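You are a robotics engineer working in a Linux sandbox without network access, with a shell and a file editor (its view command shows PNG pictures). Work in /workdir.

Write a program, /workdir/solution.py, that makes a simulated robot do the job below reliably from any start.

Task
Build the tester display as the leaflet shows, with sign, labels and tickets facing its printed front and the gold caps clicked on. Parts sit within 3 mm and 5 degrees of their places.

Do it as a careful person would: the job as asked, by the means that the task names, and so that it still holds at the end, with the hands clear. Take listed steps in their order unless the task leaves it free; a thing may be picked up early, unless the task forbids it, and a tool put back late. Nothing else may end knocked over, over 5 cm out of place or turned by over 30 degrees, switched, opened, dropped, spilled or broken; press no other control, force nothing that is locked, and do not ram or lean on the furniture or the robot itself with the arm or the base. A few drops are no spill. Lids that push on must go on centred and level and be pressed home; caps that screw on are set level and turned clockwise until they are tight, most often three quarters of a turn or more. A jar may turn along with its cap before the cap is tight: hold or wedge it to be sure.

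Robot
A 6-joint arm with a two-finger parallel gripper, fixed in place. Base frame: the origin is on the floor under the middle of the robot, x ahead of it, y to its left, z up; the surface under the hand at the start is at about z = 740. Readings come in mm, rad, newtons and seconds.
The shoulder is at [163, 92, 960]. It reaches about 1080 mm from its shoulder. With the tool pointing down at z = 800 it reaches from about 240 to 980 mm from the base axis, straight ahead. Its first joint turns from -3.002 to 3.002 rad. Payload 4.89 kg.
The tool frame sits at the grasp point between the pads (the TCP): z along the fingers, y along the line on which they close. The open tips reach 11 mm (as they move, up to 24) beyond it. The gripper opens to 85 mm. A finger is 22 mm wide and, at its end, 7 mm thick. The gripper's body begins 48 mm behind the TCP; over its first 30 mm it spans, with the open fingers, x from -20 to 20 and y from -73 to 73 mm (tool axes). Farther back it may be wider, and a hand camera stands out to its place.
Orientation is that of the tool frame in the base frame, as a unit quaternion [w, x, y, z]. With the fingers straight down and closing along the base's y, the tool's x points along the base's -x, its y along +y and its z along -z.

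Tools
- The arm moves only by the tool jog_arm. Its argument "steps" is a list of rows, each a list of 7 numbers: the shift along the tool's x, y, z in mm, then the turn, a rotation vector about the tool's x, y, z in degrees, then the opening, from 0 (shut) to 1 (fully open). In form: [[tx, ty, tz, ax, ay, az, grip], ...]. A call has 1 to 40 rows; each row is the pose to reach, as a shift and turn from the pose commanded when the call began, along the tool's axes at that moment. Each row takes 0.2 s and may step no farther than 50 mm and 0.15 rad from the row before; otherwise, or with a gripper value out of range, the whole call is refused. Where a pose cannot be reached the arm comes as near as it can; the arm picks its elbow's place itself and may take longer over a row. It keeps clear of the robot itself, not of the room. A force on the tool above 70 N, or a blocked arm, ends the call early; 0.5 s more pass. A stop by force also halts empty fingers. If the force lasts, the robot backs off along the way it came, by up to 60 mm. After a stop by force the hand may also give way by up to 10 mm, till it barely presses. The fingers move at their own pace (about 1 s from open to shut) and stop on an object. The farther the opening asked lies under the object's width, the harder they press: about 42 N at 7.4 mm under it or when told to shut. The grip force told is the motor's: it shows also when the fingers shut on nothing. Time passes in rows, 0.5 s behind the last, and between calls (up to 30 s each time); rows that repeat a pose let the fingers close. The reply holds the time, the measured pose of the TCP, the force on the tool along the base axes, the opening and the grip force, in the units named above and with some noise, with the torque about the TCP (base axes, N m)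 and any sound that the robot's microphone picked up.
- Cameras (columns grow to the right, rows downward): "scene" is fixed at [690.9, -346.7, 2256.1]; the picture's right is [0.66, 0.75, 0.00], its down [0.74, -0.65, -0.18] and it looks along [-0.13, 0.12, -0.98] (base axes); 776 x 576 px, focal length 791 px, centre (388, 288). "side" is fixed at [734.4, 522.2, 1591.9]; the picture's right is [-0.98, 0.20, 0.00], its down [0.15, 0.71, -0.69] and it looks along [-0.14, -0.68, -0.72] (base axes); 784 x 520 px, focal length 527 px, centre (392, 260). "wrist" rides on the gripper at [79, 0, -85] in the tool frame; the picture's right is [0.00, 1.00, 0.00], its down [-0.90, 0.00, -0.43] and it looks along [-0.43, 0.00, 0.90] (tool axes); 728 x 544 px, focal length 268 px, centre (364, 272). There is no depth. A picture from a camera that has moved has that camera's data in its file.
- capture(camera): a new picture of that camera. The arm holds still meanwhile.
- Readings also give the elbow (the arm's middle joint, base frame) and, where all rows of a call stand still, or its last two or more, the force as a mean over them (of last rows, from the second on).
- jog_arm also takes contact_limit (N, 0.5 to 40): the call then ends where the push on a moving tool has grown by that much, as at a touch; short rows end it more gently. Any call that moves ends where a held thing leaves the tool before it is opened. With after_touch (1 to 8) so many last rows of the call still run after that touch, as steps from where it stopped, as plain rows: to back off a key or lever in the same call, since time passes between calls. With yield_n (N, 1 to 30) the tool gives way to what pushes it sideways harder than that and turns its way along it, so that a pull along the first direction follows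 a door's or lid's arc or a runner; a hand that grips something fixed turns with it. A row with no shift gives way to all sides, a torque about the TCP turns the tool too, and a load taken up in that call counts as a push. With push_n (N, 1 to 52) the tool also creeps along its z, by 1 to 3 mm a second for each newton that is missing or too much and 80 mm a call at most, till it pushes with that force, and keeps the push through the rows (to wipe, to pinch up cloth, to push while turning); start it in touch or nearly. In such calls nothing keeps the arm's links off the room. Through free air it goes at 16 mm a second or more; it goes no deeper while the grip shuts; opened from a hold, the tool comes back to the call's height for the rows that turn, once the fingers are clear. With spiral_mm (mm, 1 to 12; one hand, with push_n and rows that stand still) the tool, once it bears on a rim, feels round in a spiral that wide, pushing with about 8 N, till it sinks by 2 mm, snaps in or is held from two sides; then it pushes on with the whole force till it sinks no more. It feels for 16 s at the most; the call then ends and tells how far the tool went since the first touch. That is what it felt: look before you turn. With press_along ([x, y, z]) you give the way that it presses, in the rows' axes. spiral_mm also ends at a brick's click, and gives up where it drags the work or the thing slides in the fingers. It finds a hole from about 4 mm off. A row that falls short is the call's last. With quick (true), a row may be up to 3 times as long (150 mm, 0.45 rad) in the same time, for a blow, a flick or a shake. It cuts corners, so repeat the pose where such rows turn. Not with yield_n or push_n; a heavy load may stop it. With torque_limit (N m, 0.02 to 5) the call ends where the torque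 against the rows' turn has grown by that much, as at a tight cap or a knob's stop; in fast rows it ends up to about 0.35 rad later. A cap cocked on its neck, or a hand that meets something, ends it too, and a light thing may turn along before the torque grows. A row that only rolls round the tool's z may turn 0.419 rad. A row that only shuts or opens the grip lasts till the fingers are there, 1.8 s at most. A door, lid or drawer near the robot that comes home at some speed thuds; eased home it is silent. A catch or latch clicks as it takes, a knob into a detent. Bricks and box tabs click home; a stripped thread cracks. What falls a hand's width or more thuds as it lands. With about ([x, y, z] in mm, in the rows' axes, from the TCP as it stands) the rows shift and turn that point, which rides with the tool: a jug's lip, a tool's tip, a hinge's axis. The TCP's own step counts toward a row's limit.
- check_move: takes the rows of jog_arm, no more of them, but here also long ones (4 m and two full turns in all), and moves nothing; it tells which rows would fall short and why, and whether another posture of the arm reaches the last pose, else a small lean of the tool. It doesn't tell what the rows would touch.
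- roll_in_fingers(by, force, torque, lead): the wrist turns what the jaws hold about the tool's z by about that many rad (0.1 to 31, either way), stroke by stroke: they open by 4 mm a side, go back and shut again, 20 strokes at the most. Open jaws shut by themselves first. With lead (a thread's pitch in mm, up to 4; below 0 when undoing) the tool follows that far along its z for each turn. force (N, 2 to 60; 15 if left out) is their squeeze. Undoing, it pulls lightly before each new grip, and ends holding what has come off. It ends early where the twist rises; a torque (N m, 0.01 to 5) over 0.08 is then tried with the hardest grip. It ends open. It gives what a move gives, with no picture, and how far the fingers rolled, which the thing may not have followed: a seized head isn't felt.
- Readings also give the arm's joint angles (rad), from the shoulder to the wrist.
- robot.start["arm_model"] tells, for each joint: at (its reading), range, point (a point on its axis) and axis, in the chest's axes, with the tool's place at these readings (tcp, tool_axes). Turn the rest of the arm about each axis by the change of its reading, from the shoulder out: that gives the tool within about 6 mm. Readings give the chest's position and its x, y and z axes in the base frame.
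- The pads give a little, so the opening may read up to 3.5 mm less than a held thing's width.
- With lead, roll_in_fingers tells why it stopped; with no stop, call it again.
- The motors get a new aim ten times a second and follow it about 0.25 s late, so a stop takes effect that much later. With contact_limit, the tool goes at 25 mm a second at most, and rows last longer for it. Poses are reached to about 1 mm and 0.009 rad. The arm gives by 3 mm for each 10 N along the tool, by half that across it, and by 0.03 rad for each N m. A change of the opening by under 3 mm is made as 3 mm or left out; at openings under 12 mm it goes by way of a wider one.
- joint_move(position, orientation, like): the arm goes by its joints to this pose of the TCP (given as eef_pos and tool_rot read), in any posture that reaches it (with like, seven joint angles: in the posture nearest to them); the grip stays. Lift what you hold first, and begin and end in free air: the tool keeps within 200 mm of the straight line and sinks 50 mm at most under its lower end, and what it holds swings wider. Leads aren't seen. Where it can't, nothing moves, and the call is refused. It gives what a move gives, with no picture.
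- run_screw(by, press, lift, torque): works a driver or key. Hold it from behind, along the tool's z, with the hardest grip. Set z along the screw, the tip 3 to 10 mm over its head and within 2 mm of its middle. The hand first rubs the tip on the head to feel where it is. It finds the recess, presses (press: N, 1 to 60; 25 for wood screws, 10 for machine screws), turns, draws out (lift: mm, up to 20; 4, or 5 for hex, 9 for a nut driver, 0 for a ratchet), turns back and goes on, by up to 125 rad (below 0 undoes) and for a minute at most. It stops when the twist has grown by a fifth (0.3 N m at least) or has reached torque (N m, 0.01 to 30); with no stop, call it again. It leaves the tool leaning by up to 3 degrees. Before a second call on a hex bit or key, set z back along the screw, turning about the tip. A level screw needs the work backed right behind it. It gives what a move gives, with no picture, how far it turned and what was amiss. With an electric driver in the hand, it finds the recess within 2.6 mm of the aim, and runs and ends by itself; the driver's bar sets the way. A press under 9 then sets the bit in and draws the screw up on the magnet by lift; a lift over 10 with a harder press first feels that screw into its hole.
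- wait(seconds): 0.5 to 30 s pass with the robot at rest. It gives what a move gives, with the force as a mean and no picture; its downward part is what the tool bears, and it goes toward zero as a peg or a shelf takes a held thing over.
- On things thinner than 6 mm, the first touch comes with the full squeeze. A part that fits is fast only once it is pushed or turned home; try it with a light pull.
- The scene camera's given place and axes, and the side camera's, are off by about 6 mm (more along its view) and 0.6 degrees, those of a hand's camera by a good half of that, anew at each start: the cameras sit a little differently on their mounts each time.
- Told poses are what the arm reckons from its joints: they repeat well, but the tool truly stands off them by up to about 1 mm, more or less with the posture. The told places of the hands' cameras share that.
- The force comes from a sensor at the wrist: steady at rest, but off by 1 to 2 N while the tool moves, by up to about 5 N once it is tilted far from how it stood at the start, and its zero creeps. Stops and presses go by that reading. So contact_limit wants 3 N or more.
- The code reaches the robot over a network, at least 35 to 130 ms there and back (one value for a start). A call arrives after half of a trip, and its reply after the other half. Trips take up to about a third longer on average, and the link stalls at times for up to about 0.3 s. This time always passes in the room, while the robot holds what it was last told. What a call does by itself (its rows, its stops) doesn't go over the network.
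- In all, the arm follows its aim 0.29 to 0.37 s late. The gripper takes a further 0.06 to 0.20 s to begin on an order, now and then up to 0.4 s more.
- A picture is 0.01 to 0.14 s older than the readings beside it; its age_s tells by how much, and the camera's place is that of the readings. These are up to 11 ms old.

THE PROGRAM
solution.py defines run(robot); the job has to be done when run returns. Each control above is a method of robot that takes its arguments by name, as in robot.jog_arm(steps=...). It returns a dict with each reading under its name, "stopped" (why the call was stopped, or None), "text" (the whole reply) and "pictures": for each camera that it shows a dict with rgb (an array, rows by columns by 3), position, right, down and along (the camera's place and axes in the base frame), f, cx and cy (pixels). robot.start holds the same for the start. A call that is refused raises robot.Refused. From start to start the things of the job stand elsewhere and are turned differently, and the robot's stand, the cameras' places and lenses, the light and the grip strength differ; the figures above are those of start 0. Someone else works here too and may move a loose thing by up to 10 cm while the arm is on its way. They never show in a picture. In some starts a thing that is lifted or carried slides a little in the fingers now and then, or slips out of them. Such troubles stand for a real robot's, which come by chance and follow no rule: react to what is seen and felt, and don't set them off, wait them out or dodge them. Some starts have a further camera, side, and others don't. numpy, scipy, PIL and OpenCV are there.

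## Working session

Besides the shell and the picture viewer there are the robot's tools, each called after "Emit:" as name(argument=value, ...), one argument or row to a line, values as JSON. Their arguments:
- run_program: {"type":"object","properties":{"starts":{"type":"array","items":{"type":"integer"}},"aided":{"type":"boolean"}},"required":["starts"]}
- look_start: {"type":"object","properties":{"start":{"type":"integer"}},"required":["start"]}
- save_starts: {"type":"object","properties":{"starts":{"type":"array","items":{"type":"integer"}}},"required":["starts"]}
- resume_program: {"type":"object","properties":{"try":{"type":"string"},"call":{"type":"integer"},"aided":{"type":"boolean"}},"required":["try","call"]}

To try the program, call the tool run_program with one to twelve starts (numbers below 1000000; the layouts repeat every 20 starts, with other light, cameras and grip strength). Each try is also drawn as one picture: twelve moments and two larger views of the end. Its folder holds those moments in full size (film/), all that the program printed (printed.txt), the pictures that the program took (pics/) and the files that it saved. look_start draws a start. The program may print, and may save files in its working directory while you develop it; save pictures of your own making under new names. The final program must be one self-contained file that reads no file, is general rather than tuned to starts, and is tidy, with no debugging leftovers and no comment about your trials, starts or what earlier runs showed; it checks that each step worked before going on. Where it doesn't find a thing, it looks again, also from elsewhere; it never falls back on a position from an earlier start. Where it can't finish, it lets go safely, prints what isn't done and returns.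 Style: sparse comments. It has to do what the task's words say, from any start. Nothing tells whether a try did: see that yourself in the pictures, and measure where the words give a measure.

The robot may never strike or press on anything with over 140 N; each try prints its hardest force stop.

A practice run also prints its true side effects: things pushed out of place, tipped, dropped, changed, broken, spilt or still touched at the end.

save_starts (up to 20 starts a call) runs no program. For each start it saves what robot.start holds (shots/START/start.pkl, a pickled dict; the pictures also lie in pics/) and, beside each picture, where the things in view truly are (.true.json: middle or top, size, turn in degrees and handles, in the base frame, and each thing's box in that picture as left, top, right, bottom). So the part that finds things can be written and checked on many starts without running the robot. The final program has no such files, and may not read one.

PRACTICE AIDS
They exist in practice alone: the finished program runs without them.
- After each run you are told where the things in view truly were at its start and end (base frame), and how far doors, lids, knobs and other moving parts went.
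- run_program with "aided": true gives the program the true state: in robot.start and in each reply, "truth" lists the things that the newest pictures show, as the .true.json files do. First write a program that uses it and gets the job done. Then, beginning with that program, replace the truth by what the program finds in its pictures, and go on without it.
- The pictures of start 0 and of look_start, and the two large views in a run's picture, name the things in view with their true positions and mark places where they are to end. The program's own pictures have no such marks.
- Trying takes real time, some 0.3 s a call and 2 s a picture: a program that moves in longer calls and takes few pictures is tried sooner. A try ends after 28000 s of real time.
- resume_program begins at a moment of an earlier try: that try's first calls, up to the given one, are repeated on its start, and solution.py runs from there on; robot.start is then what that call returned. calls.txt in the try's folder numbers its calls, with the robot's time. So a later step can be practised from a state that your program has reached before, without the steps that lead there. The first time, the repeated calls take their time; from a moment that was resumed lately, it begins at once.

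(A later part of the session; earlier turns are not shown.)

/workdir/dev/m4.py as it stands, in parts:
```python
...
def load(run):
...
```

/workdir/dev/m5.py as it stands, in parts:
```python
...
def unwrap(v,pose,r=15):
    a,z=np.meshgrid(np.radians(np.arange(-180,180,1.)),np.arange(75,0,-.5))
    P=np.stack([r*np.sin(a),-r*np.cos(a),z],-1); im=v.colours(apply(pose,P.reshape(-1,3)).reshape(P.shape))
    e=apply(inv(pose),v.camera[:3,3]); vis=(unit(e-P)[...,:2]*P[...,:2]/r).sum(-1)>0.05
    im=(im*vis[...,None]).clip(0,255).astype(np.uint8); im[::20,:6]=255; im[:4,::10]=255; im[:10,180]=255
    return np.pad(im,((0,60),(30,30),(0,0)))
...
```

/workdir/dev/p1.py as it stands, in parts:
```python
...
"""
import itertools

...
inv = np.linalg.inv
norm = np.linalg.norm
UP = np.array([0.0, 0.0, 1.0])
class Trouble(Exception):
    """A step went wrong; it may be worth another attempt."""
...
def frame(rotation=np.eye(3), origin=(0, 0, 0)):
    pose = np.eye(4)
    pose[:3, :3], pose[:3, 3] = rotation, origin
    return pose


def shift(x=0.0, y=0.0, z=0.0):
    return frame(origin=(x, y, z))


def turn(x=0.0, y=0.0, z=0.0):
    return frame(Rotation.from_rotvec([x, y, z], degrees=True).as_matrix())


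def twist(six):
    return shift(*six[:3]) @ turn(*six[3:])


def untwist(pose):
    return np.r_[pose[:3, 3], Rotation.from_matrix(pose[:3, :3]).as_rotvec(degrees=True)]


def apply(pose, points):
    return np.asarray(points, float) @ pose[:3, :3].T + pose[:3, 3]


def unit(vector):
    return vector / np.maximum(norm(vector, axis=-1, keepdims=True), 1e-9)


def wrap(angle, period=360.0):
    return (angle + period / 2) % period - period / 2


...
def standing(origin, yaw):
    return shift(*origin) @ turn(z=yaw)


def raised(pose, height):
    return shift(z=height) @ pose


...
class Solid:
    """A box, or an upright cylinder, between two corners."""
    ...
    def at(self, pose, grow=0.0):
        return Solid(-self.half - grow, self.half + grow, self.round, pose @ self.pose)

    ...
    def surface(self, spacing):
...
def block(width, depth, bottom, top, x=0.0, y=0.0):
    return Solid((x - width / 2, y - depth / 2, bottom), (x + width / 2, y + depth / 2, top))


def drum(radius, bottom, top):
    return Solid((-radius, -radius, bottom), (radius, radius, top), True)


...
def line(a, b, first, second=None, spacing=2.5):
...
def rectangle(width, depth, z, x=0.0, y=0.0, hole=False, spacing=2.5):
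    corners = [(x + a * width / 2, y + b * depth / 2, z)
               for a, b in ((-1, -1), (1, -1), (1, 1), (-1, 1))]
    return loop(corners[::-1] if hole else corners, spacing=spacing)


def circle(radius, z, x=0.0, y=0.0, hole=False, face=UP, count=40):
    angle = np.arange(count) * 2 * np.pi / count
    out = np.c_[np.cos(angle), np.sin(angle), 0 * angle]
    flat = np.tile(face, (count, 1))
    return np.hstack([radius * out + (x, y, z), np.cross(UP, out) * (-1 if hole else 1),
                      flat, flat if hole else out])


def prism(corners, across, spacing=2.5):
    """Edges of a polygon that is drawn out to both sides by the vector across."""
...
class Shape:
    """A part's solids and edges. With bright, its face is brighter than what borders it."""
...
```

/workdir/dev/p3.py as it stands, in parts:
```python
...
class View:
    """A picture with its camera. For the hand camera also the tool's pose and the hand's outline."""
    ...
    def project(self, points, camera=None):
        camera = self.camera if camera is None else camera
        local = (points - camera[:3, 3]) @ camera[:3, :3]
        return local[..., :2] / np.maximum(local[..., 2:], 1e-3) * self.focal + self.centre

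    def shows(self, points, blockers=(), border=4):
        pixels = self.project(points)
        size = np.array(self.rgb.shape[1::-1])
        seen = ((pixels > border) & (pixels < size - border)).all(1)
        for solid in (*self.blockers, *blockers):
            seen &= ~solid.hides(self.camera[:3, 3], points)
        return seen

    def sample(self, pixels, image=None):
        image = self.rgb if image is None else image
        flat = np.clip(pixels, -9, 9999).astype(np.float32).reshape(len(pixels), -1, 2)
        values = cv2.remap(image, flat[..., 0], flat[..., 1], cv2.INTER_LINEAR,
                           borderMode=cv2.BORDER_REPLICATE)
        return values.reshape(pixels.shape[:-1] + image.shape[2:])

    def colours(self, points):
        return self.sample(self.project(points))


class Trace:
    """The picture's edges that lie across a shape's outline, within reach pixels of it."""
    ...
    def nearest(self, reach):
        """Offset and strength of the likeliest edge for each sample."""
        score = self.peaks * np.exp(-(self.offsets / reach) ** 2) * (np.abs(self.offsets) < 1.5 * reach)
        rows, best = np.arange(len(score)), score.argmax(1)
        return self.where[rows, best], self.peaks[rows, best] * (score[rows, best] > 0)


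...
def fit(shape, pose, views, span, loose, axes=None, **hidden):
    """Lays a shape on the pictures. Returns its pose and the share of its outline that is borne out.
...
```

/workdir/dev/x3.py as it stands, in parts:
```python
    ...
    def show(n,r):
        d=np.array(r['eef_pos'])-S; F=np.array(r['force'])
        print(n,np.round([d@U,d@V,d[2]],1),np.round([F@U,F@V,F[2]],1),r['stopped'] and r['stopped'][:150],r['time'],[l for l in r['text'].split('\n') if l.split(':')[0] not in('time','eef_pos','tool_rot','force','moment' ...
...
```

View /workdir/z1.png

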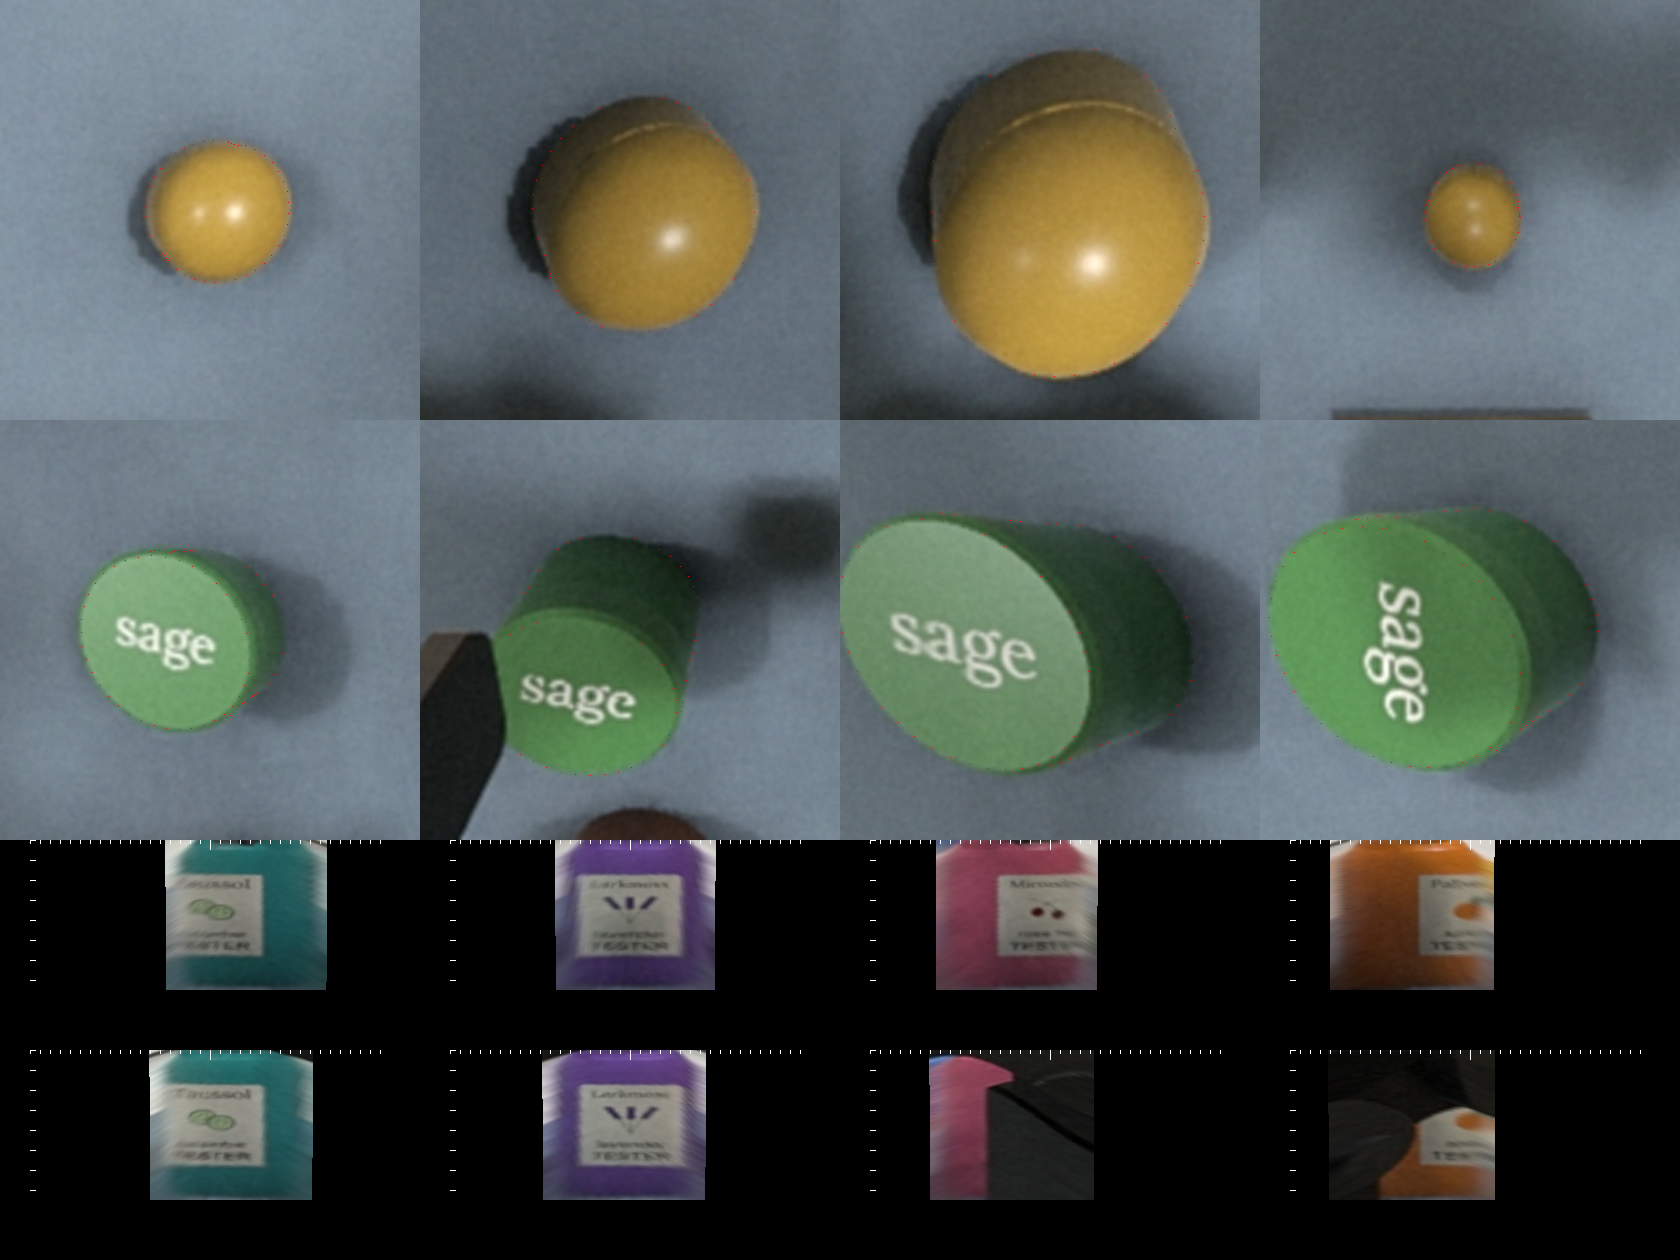

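```bash
cd /workdir
cat > dev/p2.py <<'EOF'
# ---------------------------------------------------------------- the kit and the leaflet

TABLE_Z = 740.0
MAT_SIZE, MAT_THICKNESS = (866.0, 320.0), 8.5
BASE_THICKNESS = 25.7
POST_X, POST_Y, SUPPORT_X, SHELF_Y, POT_Y, TICKET_Y = 107.5, 71.0, 118.0, 21.0, -41.0, -78.0
POT_XS, TESTER_XS = (-96.0, -32.0, 32.0, 96.0), (-81.0, -27.0, 27.0, 81.0)
POST_TOP, GROOVE, SHOULDER, SHELF_TOP = 209.5, 60.0, 66.0, 18.0
LABEL_HALF_ANGLE, LABEL_HEIGHTS = 52.0, np.arange(19.0, 56.0, 1.5)


class Plate(Shape):
    """A white board with slots (x, y, width, depth) and round wells (x, y, radius) in its top."""

    def __init__(self, size, bottom, top, slots, wells):
        self.size, self.slots, self.wells = size, slots, wells
        edges = [rectangle(*size, top, spacing=5)]
        edges += [rectangle(w, d, top, x, y, hole=True) for x, y, w, d in slots]
        edges += [circle(r, top, x, y, hole=True, count=28) for x, y, r in wells]
        super().__init__([block(*size, bottom, top)], edges, bright=True)

    def drawing(self, cell):
        x, y = grid_of(np.array(self.size) / 2 + 9, cell / 3)
        shade = np.where((np.abs(x) < self.size[0] / 2) & (np.abs(y) < self.size[1] / 2), 1.0, 0.55)
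        for cx, cy, width, depth in self.slots:
            shade[(np.abs(x - cx) < width / 2) & (np.abs(y - cy) < depth / 2)] = 0.3
        for cx, cy, radius in self.wells:
            shade[np.hypot(x - cx, y - cy) < radius] = 0.8
        return cv2.resize(shade.astype(np.float32), None, fx=1 / 3, fy=1 / 3,
                          interpolation=cv2.INTER_AREA)


def grid_of(half, cell):
    return np.meshgrid(*[np.arange(-(h // cell), h // cell + 1) * cell for h in half])


def post_shape():
    middle = POST_TOP / 2
    edges = prism([(-10, -9, middle), (10, -9, middle), (10, 9, middle), (-10, 9, middle)],
                  (0, 0, middle))
    edges = edges[(edges[:, 0] < 9.9) | (np.abs(edges[:, 1]) > 3.9) | (edges[:, 2] < middle)]
    mouth = [(10, -3.9, POST_TOP), (4, -3.9, POST_TOP), (4, 3.9, POST_TOP), (10, 3.9, POST_TOP)]
    return Shape([block(20, 18, 0, POST_TOP), drum(3.1, POST_TOP, POST_TOP + 9)],
                 [edges] + [line(a, b, UP, spacing=0.8) for a, b in zip(mouth, mouth[1:])])


def stepped(width, shoulder, upper_width, top):
    half = [(width / 2, 0), (width / 2, shoulder), (upper_width / 2, shoulder), (upper_width / 2, top)]
    return half + [(-a, z) for a, z in half[::-1]]


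def spots(xs, ys, zs):
    return np.array(list(itertools.product(xs, ys, zs)), float)


@dataclass
class Kind:
    shape: Shape
    core: np.ndarray            # points well inside it, to find it by its colour
    widths: dict                # tool yaw in its frame: width between the pads
    grips: list                 # x and height of the grip's middle, and how far the tips go beyond
    margin: float = 14.0        # how much wider than the part the fingers open
    rack: float = 0.0           # height of the rack that it comes in
    round: bool = False
    twofold: bool = False       # it fits either way round
    leans: tuple = (0, 10, -10, 20, -20, 30, -30, 40, -40)


BASE = Plate((272.4, 182.3), -BASE_THICKNESS, 0,
             [(s * POST_X, POST_Y, 20.5, 18.3) for s in (-1, 1)]
             + [(s * SUPPORT_X, SHELF_Y, 8.4, 58.3) for s in (-1, 1)]
             + [(x, TICKET_Y, 40.8, 3.5) for x in POT_XS[:3]], [(x, POT_Y, 21.8) for x in POT_XS])
MAT = Shape([block(*MAT_SIZE, -MAT_THICKNESS, 0)], [rectangle(*MAT_SIZE, 0, spacing=10)])
RACK_FLOOR = 4.3

POST = Kind(post_shape(), spots([0], [0], range(40, 205, 20)),
            {0: 20, 180: 20, 90: 18, -90: 18}, [(0, 194, 15)], rack=22)
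SIGN = Kind(Shape([block(205.6, 3, 0, 58), block(180, 3, 58, 87.5)],
                  [prism([(a, 0, z) for a, z in stepped(205.6, 58, 179.4, 87.4)], (0, 1.5, 0))]),
            spots([-84, -36, 0, 40, 84], [0], [20, 76]), {90: 3, -90: 3},
            [(0, 73, 12), (35, 73, 12), (-35, 73, 12)], margin=18, rack=17)
CAP = Kind(Shape([drum(12.4, 0, 12)], [circle(12.4, 0, face=-UP)], dome=(10.9, 12.5)),
           spots([-6, 0, 6], [-6, 0, 6], [11]), {0: 24.8}, [(0, 8, 6), (0, 9, 3.5), (0, 10, 2.5)],
           round=True, leans=(0, 10, -10, 20, -20, 30, -30))
SUPPORT = Kind(Shape([block(8, 58, 0, SHOULDER), block(8, 28, SHOULDER, 86)],
                     [prism([(0, a, z) for a, z in stepped(57.8, 65.6, 28, 83.6)], (4, 0, 0))]),
               spots([0], [-22, 0, 22], [25, 42, 60]), {0: 8, 180: 8}, [(0, 66, 15)],
               rack=15, twofold=True)
SHELF = Kind(Plate((268.1, 56.2), 0, SHELF_TOP, [(s * SUPPORT_X, 0, 8.9, 28.9) for s in (-1, 1)],
                   [(x, 0, 15.9) for x in TESTER_XS]),
             None, {0: 31, 180: 31}, [(0, 14, 3.5)], twofold=True, leans=(0, 6))
TESTER = Kind(Shape([drum(14.9, 2, 67), drum(10.4, 72, 86.5)],
                    [circle(10.4, 86.5), circle(14.9, 1.5, face=-UP)]),
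              np.vstack([spots([-5, 5], [-5, 5], [68, 80]), spots([-8, 8], [0], [8])]),
              {0: 30}, [(0, 60, 8)], margin=11, round=True)
POT = Kind(Shape([drum(20.5, 0, 25), drum(21, 25, 35.5)], [circle(20, 35.9), circle(20.5, 0, face=-UP)]),
           np.vstack([circle(16, 30, count=10)[:, :3], circle(16, 8, count=6)[:, :3]]),
           {0: 42}, [(0, 28, 8)], margin=11, round=True)
CUP = Kind(Shape([drum(20.5, 0, 45.4)], [circle(20.4, 45.4, count=80), circle(20.5, 0, face=-UP)]),
           np.vstack([circle(15, 45, count=10)[:, :3], circle(7, 45, count=4)[:, :3]]),
           {0: 41}, [(0, 34, 10)], margin=12, round=True)
TICKET = Kind(Shape([block(40, 3, 0, 27.8)],
                    [prism([(-19.9, 0, 0), (19.9, 0, 0), (19.9, 0, 27.7), (-19.9, 0, 27.7)],
                           (0, 1.5, 0), 1.5)]),
              spots([-16, -8, 0, 8, 16], [0], [24]), {0: 40, 180: 40}, [(0, 22, 5)],
              margin=10, rack=11, leans=(0, 10, -10, 20, -20))

# Hue, its tolerance, and the range of saturation.
COLOURS = {"mat": (211, 25, 0.10, 0.42), "wood": (26, 9, 0.40, 0.90), "sign": (156, 20, 0.22, 1),
           "gold": (42, 8, 0.45, 1), "pink": (340, 18, 0.33, 1), "teal": (179, 14, 0.36, 1),
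           "orange": (28, 9, 0.62, 1), "purple": (268, 20, 0.30, 1), "green": (118, 26, 0.20, 1),
           "blue": (220, 12, 0.45, 1), "brown": (18, 9, 0.28, 0.85), "steel": (0, 999, -1, 0.16)}


@dataclass(eq=False)
class Part:
    """A part, its place on the base, and how deep it sinks in there."""
    name: str
    kind: Kind
    colour: str
    place: np.ndarray
    depth: float
    pose: np.ndarray = None
    done: bool = False

    def solids(self, grow=0.0):
        return [solid.at(self.pose, grow) for solid in self.kind.shape.bulk]


def leaflet():
    """The parts in the order of the leaflet's steps 2 to 9; step 1 is the base."""
    sides = (("left", -1), ("right", 1))
    post_foot, support_foot = -20.0, -16.0
    post_top, shelf = post_foot + POST_TOP, support_foot + SHOULDER
    parts = [Part(f"{side} post", POST, "wood", standing((s * POST_X, POST_Y, post_foot), 90 + 90 * s),
                  -post_foot) for side, s in sides]
    parts += [Part("sign", SIGN, "sign", shift(0, POST_Y, post_top - GROOVE), GROOVE)]
    parts += [Part(f"{side} cap", CAP, "gold", shift(s * POST_X, POST_Y, post_top), 9)
              for side, s in sides]
    parts += [Part(f"{side} support", SUPPORT, "wood", shift(s * SUPPORT_X, SHELF_Y, support_foot),
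                   -support_foot) for side, s in sides]
    parts += [Part("shelf", SHELF, "white", shift(0, SHELF_Y, shelf), 20)]
    parts += [Part(f"{colour} tester", TESTER, colour, shift(x, SHELF_Y, shelf + SHELF_TOP - 12), 12)
              for colour, x in zip(("pink", "teal", "orange", "purple"), TESTER_XS)]
    creams = list(zip(("green", "blue", "brown"), POT_XS))
    parts += [Part(f"{colour} pot", POT, colour, shift(x, POT_Y, -10), 10) for colour, x in creams]
    parts += [Part("steel cup", CUP, "steel", shift(POT_XS[3], POT_Y, -10), 10)]
    parts += [Part(f"{colour} ticket", TICKET, colour, shift(x, TICKET_Y, -8), 8)
              for colour, x in creams]
    return parts


EOF
sed -i 's/^import itertools$/import itertools\nfrom dataclasses import dataclass/' dev/p1.py
cat >> dev/p3.py <<'EOF'
def coloured(rgb, colour):
    """How well white-balanced pixels match a colour, from 0 to 1."""
    hue, tolerance, low, high = COLOURS[colour]
    hsv = cv2.cvtColor(np.float32(rgb).reshape(len(rgb), -1, 3), cv2.COLOR_RGB2HSV).reshape(rgb.shape)
    match = np.clip((tolerance - np.abs(wrap(hsv[..., 0] - hue))) / 4 + 0.5, 0, 1)
    match *= np.clip(np.minimum(hsv[..., 1] - low, high + 0.02 - hsv[..., 1]) / 0.06 + 0.5, 0, 1)
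    return np.float32(match * (hsv[..., 2] > 25))


def white_of(view):
    pixels = view.rgb[::4, ::4].reshape(-1, 3)
    level = pixels.min(1)
    low, high = np.percentile(level, [85, 96])
    return np.median(pixels[(level >= low) & (level <= high)], axis=0)


def plan_view(views, images, centre, half, cell):
    """Images laid onto the level plane through the frame centre; NaN where no view shows it."""
    x, y = grid_of(half, cell)
    points = apply(centre, np.stack([x, y, 0 * x], -1))
    total, count = np.zeros(x.shape), np.zeros(x.shape)
    for view, image in zip(views, images):
        seen = view.shows(points.reshape(-1, 3)).reshape(x.shape)
        total += seen * view.sample(view.project(points), image)
        count += seen
    return np.float32(np.where(count > 0, total / np.maximum(count, 1), np.nan))


def matches(plan, pattern, centre, cell, angles):
    """For each angle the pose at which the pattern fits the plan best, the best first."""
    found = []
    middle = (np.array(plan.shape[::-1]) - 1) / 2
    for angle in angles:
        turning = cv2.getRotationMatrix2D(tuple(middle), float(angle), 1)
        score = cv2.matchTemplate(cv2.warpAffine(plan, turning, plan.shape[::-1]), pattern,
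                                  cv2.TM_CCOEFF_NORMED)
        _, best, _, corner = cv2.minMaxLoc(score)
        offset = (corner + (np.array(pattern.shape[::-1]) - 1) / 2 - middle) * cell
        found.append((best, centre @ turn(z=angle) @ shift(*offset)))
    return sorted(found, key=lambda match: -match[0])


def find_mat(views, around):
    cell, centre = 8.0, shift(*around[:2], TABLE_Z + MAT_THICKNESS)
    masks = []
    for view in views:
        rgb = cv2.GaussianBlur(view.rgb * (235 / white_of(view)), (0, 0), 1.2)
        masks.append(coloured(rgb, "mat") * (np.abs(rgb[..., 2] - 140) < 60))
    plan = np.nan_to_num(plan_view(views, masks, centre, (1150, 1150), cell))
    x, y = grid_of(np.array(MAT_SIZE) / 2 + 50, cell)
    pattern = np.float32((np.abs(x) < MAT_SIZE[0] / 2) & (np.abs(y) < MAT_SIZE[1] / 2))
    score, pose = matches(plan, pattern, centre, cell, range(0, 180, 3))[0]
    dbg("mat", score, untwist(pose))  #dbg
    return pose if score > 0.35 else None


def find_plate(shape, views, mat, foot, blockers=()):
    cell, centre = 3.0, raised(mat, foot + shape.height)
    images = [cv2.GaussianBlur(view.rgb.mean(2), (0, 0), 0.8) for view in views]
    plan = plan_view(views, images, centre, (520, 520), cell)
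    plan = np.nan_to_num(plan, nan=float(np.nanmedian(plan)))
    best = None, 0.5
    for _, pose in matches(plan, shape.drawing(cell), centre, cell, range(0, 360, 3))[:4]:
        found = fit(shape, raised(pose, -shape.height), views, (9, 9, 0, 0, 0, 2.5),
                    (20, 20, 3, 0, 0, 5), blockers=blockers)
        dbg("plate", _, untwist(inv(mat) @ found[0]), found[1])  #dbg
        best = max(best, found, key=lambda f: f[1])
    return best[0]


def colour_peaks(kind, colour, views, mat, height, yaw):
    """Poses at which the kind's core shows the colour from all views, the best first."""
    cell = 3.0
    x, y = grid_of(np.array(MAT_SIZE) / 2 + (40, 75), cell)
    images = [cv2.GaussianBlur(coloured(cv2.GaussianBlur(view.rgb, (0, 0), 0.8), colour), (0, 0), 0.8)
              for view in views]
    total, count = np.zeros(x.shape), np.zeros(x.shape)
    core = apply(turn(z=yaw), kind.core)
    floor = apply(mat, np.stack([x, y, 0 * x + height], -1))
    for view, image in zip(views, images):
        middle = floor + core[:, 2].mean() * UP
        steep = unit(view.camera[:3, 3] - middle)[..., 2] ** 2
        weight = steep * view.shows(middle.reshape(-1, 3)).reshape(x.shape)
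        for point in core:
            total += weight * view.sample(view.project(floor + mat[:3, :3] @ point), image)
        count += weight * len(core)
    score = cv2.GaussianBlur(total / np.maximum(count, 0.3 * len(core)), (0, 0), 1)
    rows, columns = np.nonzero((score == maximum_filter(score, 11)) & (score > 0.25))
    return sorted(((score[r, c], mat @ standing((x[r, c], y[r, c], height), yaw))
                   for r, c in zip(rows, columns)), key=lambda peak: -peak[0])


def colour_share(part, pose, views):
    shares = []
    for view in views:
        points = apply(pose, part.kind.core)
        points = points[view.shows(points)]
        if len(points):
            shares.append(coloured(view.colours(points), part.colour).mean())
    return np.mean(shares) if shares else 0.0


def label_turn(pose, views, blockers=()):
    """By how much a tester's label is turned off the front of pose, and how many degrees of it show."""
    angles = np.arange(-180.0, 180.0)
    out = np.c_[np.sin(np.radians(angles)), -np.cos(np.radians(angles)), 0 * angles]
    points = apply(pose, 15 * out[:, None] + LABEL_HEIGHTS[:, None] * UP)
    evidence, looked = np.zeros(360), np.zeros(360)
    for view in views:
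        sight = unit(apply(inv(pose), view.camera[:3, 3]) - 15 * out - 37 * UP)
        seen = view.shows(points.reshape(-1, 3), blockers).reshape(360, -1)
        good = ((sight * out).sum(1) > np.maximum(0.1, 0.35 * norm(sight[:, :2], axis=1)))
        good &= seen.sum(1) >= 6
        rgb = view.colours(points)
        pale = np.where(seen, rgb.min(2) / np.maximum(rgb.max(2), 1), np.nan)[good]
        if good.any():
            evidence[good] += np.clip((np.nanpercentile(pale, 65, axis=1) - 0.68) / 0.15, -1, 1)
            looked += good
    window = np.abs(wrap(angles[:, None] - angles)) < LABEL_HALF_ANGLE
    score = window @ (evidence - 0.02 * gaussian_filter1d(np.float64(looked > 0), 30, mode="wrap"))
    best = score.argmax()
    return angles[best], int((window[best] & (evidence > 0)).sum())


def lettering_turn(part, pose, view):
    """By how much the word on a pot's lid is turned, or None if it doesn't show."""
    x, y = grid_of((18, 18), 0.3)
    points = apply(pose, np.stack([x, y, 0 * x + part.kind.shape.height], -1))
    inside = np.hypot(x, y) < 17.5
    if not view.shows(points[inside]).all():
        return None
    pale = view.colours(points).min(2)[inside]
    ground, peak = np.percentile(pale, [45, 99])
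    if peak - ground < 25:
        return None
    ink = np.clip((pale - ground) / (peak - ground) - 0.25, 0, None)
    where = np.c_[x[inside], y[inside]][ink > 0]
    ink = ink[ink > 0]
    where -= np.average(where, axis=0, weights=ink)
    spread = np.cov(where.T, aweights=ink)
    rough = np.degrees(np.arctan2(2 * spread[0, 1], spread[0, 0] - spread[1, 1]) / 2)

    def heights(angle):
        return where @ (-np.sin(np.radians(angle)), np.cos(np.radians(angle)))

    def sharpness(angle):
        rows = np.histogram(heights(angle), 240, (-12, 12), weights=ink)[0]
        return (gaussian_filter1d(rows, 4, order=1) ** 2).sum()

    angle = max(rough + np.arange(-12, 12, 0.5), key=sharpness)
    # The green pot's word has a descender, the other two have ascenders.
    rising = np.average(heights(angle) ** 3, weights=ink) > 0
    dbg("lettering", rough, angle, np.average(heights(angle) ** 3, weights=ink) / np.average(heights(angle) ** 2, weights=ink) ** 1.5, peak - ground)  #dbg
    return wrap(angle + 180 * (rising == (part.colour == "green")))


def calibrate(views, poses):
    """The hand camera's true place against its told one, and the base's pose, from views of it."""
    found = []
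    for view, pose in zip(views, poses):
        trace = Trace(view, BASE, pose, 2)
        offset, strength = trace.nearest(1.3)
        good = strength > 0.3
        found.append((trace.points[good], trace.normals[good],
                      (trace.pixels + offset[:, None] * trace.normals)[good]))

    def unpack(x):
        return twist(x[:6]), poses[0] @ standing(x[6:9], x[9])

    def misses(x):
        error, base = unpack(x)
        return np.concatenate([((view.project(apply(base, points), view.told @ error) - pixels)
                                * normals).sum(1) for view, (points, normals, pixels) in zip(views, found)])

    rough = least_squares(misses, np.zeros(10))
    fine = least_squares(misses, rough.x, loss="cauchy", f_scale=0.4)
    return (*unpack(fine.x), np.median(np.abs(fine.fun)))


EOF
cat > dev/p4.py <<'EOF'
# ---------------------------------------------------------------- the arm

FULL_OPENING = 85.0


def tip_reach(opening):
    """How far the finger tips stand beyond the TCP."""
    return 24.3 - 0.94 * (57.15 - np.sqrt(57.15 ** 2 - (opening / 2 - 4.9) ** 2))


def finger_solids(opening):
    inner, tip = opening / 2, tip_reach(opening)
    solids = [Solid((-20, -42, -100), (20, 42, -48))]
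    for s in (-1, 1):
        solids += [Solid((-11, s * inner, tip - 38), (11, s * (inner + 7), tip)),
                   Solid((-8, s * inner, tip - 42), (8, s * (inner + 13), tip - 6)),
                   Solid((-14, s * inner, -45), (14, s * (inner + 30), tip - 41)),
                   Solid((-20, s * inner / 2, -60), (20, s * (inner + 8), -36)),
                   Solid((-14, s * 30, -84), (14, s * (62 + opening / 8), tip - 62))]
    return solids


@functools.lru_cache(None)
def hand_points(opening):
    solids = finger_solids(opening) + [Solid((-55, -15, -120), (-32, 15, -83)),
                                       Solid((35, -15, -125), (97, 15, -83))]
    return np.vstack([s.surface(7) for s in solids] + [drum(38, -200, -100).surface(12)])


def between(a, b, step, angle_step, spins=0):
    """Poses from a to b that start and end gently, with so many full turns about the vertical added."""
    turning = Rotation.from_matrix(b[:3, :3] @ a[:3, :3].T).as_rotvec(degrees=True)
    count = max(norm(b[:3, 3] - a[:3, 3]) / step, norm(turning + 360 * spins * UP) / angle_step)
    count = int(np.ceil(1.6 * count + 1e-3))
    shares = (1 - np.cos(np.pi * np.arange(1, count + 1) / count)) / 2
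    return [frame((turn(z=360 * spins * t) @ turn(*turning * t) @ a)[:3, :3],
                  a[:3, 3] + t * (b[:3, 3] - a[:3, 3])) for t in shares]


class Arm:
    """Moves the tool, keeps track of the commanded pose, and knows what the arm reaches."""

    def __init__(self, robot):
        self.robot = robot
        self.read(robot.start)
        self.aim, self.opening = self.pose, FULL_OPENING
        model = robot.start["arm_model"]
        point, axis, tcp = np.array(model["point"]), np.array(model["axis"]), np.array(model["tcp"])
        self.shoulder = point[0] + robot.start["chest position"]
        self.upper, self.fore, self.wrist = (norm(np.cross(point[b] - point[a], axis[1]))
                                             for a, b in ((1, 3), (3, 4), (4, 6)))
        self.length = (tcp - point[5]) @ axis[6]
        self.wrist = abs((tcp - point[4]) @ axis[5])
        self.offset = (tcp - self.length * axis[6] - point[0]) @ axis[1]
        self.roll_limit = np.degrees(model["range"][6][1]) - 6

    def read(self, reply):
        self.reply = reply
        w, x, y, z = reply["tool_rot"]
        self.pose = frame(Rotation.from_quat([x, y, z, w]).as_matrix(), reply["eef_pos"])
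        self.width = reply["width"]

    def posture(self, pose):
        """Stretch of the elbow (1 is straight), roll of the last joint, and balls round the wrist."""
        along = pose[:3, 2]
        centre = pose[:3, 3] - self.length * along
        out = centre - self.shoulder
        swing = np.arctan2(out[1], out[0]) - np.arcsin(min(1, self.offset / norm(out[:2])))
        side = np.array([-np.sin(swing), np.cos(swing), 0])
        back = unit(np.cross(side, along))
        roll = np.degrees(np.arctan2(np.cross(back, pose[:3, 0]) @ along, back @ pose[:3, 0]))
        joint = centre + self.wrist * back
        span = joint - self.offset * side - self.shoulder
        cosine = (norm(span) ** 2 + self.fore ** 2 - self.upper ** 2) / (2 * norm(span) * self.fore)
        elbow = turn(*side * np.degrees(np.arccos(min(1, cosine))))[:3, :3] @ -unit(span)
        end = joint - self.offset * side
        balls = [centre - 20 * along, centre + 50 * back, joint + 20 * back, (joint + end) / 2, end,
                 end - 20 * side, end + 70 * elbow, end + 140 * elbow]
        return norm(span) / (self.upper + self.fore), roll, np.array(balls)

    def reaches(self, pose):
        stretch, roll, _ = self.posture(pose)
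        return 0.3 < stretch < 0.975 and abs(roll) < self.roll_limit and pose[2, 2] < -0.3

    def sweep(self, a, b, step=44.0, angle_step=7.5):
        """Poses from a to b, turning the way that the last joint allows."""
        short = between(a, b, step, angle_step)
        rolls = np.array([self.posture(pose)[1] for pose in [a] + short])
        spins = int(np.round((np.unwrap(rolls, period=360)[-1] - rolls[-1]) / 360))
        return between(a, b, step, angle_step, spins) if spins else short

    def jog(self, poses, **options):
        """One call. Returns why it stopped, or None."""
        start = self.aim
        rows = [[*map(float, untwist(inv(start) @ pose)), self.opening / FULL_OPENING] for pose in poses]
        self.read(self.robot.jog_arm(steps=rows, **options))
        stopped = self.reply["stopped"]
        way = unit(poses[-1][:3, 3] - start[:3, 3])
        if stopped and "contact_limit" in options and "row's line" in stopped:
            self.aim = shift(*way * (way @ (self.pose[:3, 3] - start[:3, 3]))) @ start
        elif stopped or "push_n" in options or "yield_n" in options:
            self.aim = self.pose
        else:
            self.aim = poses[-1]
        dbg("  jog", len(rows), options, untwist(inv(self.aim) @ self.pose), self.reply["force"], self.width, self.reply["grip_force"], stopped and stopped[:90], self.reply.get("sound", ""), level=2)  #dbg
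        return stopped

    def follow(self, poses):
        """Goes through poses in free air."""
        while poses:
            count = 1
            while count < min(len(poses), 40) and norm(untwist(inv(self.aim) @ poses[count])[3:]) < 170:
                count += 1
            stopped = self.jog(poses[:count])
            if stopped:
                raise Trouble(f"a move stopped ({stopped})")
            poses = poses[count:]
        error = untwist(inv(self.aim) @ self.pose)
        self.aim = self.aim @ twist(error * np.where(np.abs(error) > (1, 1, 1, 0.5, 0.5, 0.5), 1, 0.25))

    def glide(self, pose, step=25.0):
        self.follow(self.sweep(self.aim, pose, step))

    def settle(self, pose, tolerance=0.45):
        """Goes to a pose close by and trims what the joints' friction leaves."""
        self.glide(pose)
        for _ in range(3):
            error = (pose[:3, 3] - self.pose[:3, 3]) * (1, 1, 0)
            if norm(error) < tolerance:
                break
            self.jog([shift(*0.7 * error) @ self.aim])

    def lower(self, distance, limit, step=5.0):
        """Goes straight down until it feels that force. Tells whether it did."""
        count = min(40, int(np.ceil(abs(distance) / step)))
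        stopped = self.jog([raised(self.aim, -distance * (i + 1) / count) for i in range(count)],
                           contact_limit=limit)
        if stopped and "force" not in stopped:
            raise Trouble(f"a move stopped ({stopped})")
        return bool(stopped)

    def grip(self, opening):
        self.opening = float(np.clip(opening, 0, FULL_OPENING))
        self.jog([self.aim])


EOF
sed -i 's/^import itertools$/import functools\nimport itertools/' dev/p1.py
python3 - <<'EOF'
s=open('/workdir/dev/p4.py').read()
s=s.replace('''        self.upper, self.fore, self.wrist = (norm(np.cross(point[b] - point[a], axis[1]))
                                             for a, b in ((1, 3), (3, 4), (4, 6)))
''','''        self.upper = norm(np.cross(point[3] - point[1], axis[1]))
        self.fore = norm(np.cross(point[4] - point[3], axis[1]))
''')
open('/workdir/dev/p4.py','w').write(s)
EOF
cat > dev/t1.py <<'EOF'
def dbg(*a,**k): pass
exec(''.join(open(f'/workdir/dev/p{i}.py').read() for i in (1,2,3,4)))
import pickle,json,time
np.set_printoptions(precision=2,suppress=True,linewidth=160)
class R: pass
for s in range(20):
    r=R(); r.start=pickle.load(open(f'/workdir/shots/{s}/start.pkl','rb')); a=Arm(r)
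    sg=[t for c in ('scene','side') for t in json.load(open(f'/workdir/shots/{s}/pics/000_{c}.true.json'))['things'] if t['name']=='header sign'][0]
    M=standing((*sg['centre'][:2],748.5),-135)@shift(306,-126.5)
    def dbg(n,sc,p): print(s,round(sc,2),end=' ')
    t=time.time(); m=find_mat([View(r.start['pictures']['scene'])],a.pose[:3,3]); e=untwist(inv(M)@m)
    st,roll,balls=a.posture(a.pose)
    print(e[:2],round(wrap(e[5],180),1),round(time.time()-t,1),'roll',round(np.radians(roll)-r.start['joint angles'][6],3),round(st,2),unit(balls[-1]-balls[4])-unit(np.array(r.start['elbow'])-balls[4]))
print(a.upper,a.fore,a.wrist,a.length,a.offset,len(hand_points(40)))
EOF
python3 dev/t1.py
```

```text
0 1.0 [-517.27 -396.22] -27.0 0.2 roll -0.0 0.65 [-0.01 -0.01  0.  ]
1 1.0 [ 824.81 -552.14] 57.0 0.1 roll 0.0 0.71 [-0.02 -0.   -0.  ]
2 1.0 [ 744.22 -157.26] -75.0 0.1 roll -0.0 0.72 [-0.01 -0.01  0.  ]
3 1.0 [ 708.95 -389.67] -81.0 0.1 roll 0.0 0.69 [-0.01 -0.01  0.  ]
4 1.0 [ 534.95 -472.91] 63.0 0.1 roll 0.0 0.75 [-0.02  0.   -0.  ]
5 1.0 [-409.94  615.56] -30.0 0.1 roll 0.0 0.65 [-0.01 -0.02  0.  ]
6 1.0 [-371.41 -815.15] -45.0 0.1 roll -0.001 0.59 [-0.   -0.02 -0.  ]
7 1.0 [-597.14 -479.75] -42.0 0.2 roll 0.001 0.49 [-0.01 -0.01 -0.  ]
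8 1.0 [-543.   -364.47] -27.0 0.1 roll -0.002 0.58 [-0.01 -0.01  0.  ]
9 1.0 [-821.9  -700.52] -39.0 0.1 roll 0.001 0.61 [-0.   -0.02 -0.  ]
10 1.0 [ 259.74 -841.49] 66.0 0.1 roll -0.001 0.56 [-0.02 -0.01  0.  ]
11 1.0 [-702.92 -380.13] -42.0 0.2 roll 0.001 0.65 [-0.01 -0.02 -0.  ]
12 1.0 [-505.21 -519.43] -18.0 0.1 roll 0.0 0.66 [-0.02 -0.01 -0.  ]
13 1.0 [-553.73 -360.34] -21.0 0.1 roll -0.0 0.64 [-0.02 -0.01 -0.  ]
14 1.0 [ 768.44 -216.02] 87.0 0.1 roll 0.0 0.67 [-0.02 -0.    0.  ]
15 1.0 [-110.85 -771.29] 9.0 0.1 roll 0.0 0.65 [-0.02 -0.   -0.  ]
16 1.0 [-500.83 -420.57] -33.0 0.1 roll 0.001 0.65 [-0.01 -0.02  0.  ]
17 1.0 [-496.19 -393.33] -24.0 0.1 roll -0.001 0.58 [-0.02 -0.    0.  ]
18 1.0 [ 515.86 -704.79] 54.0 0.1 roll -0.0 0.58 [-0.02 -0.   -0.  ]
19 1.0 [ 740.88 -765.24] 60.0 0.1 roll 0.0 0.6 [-0.02 -0.   -0.  ]
424.9480851973832 392.0260652827692 99.91548000000002 242.03688999999997 134.0517898785552 2312
```

```bash
cd /workdir; ls; ls dev; wc -l dev/p*.py
```

```text
dev
m_scene0.png
m_scene1.png
m_scene2.png
m_scene3.png
m_scene4.png
pics
runs
shots
solution.py
start0
z.png
z1.png
z2.png
z3.png
z4.png
z5.png
__pycache__
ba.py
m2.py
m3.py
m4.py
m5.py
mont.py
p1.py
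p2.py
p3.py
p4.py
t.py
t1.py
x0.pkl
x1.py
x2.py
x3.py
x4.py
  212 dev/p1.py
  152 dev/p2.py
  310 dev/p3.py
  146 dev/p4.py
  820 total
```

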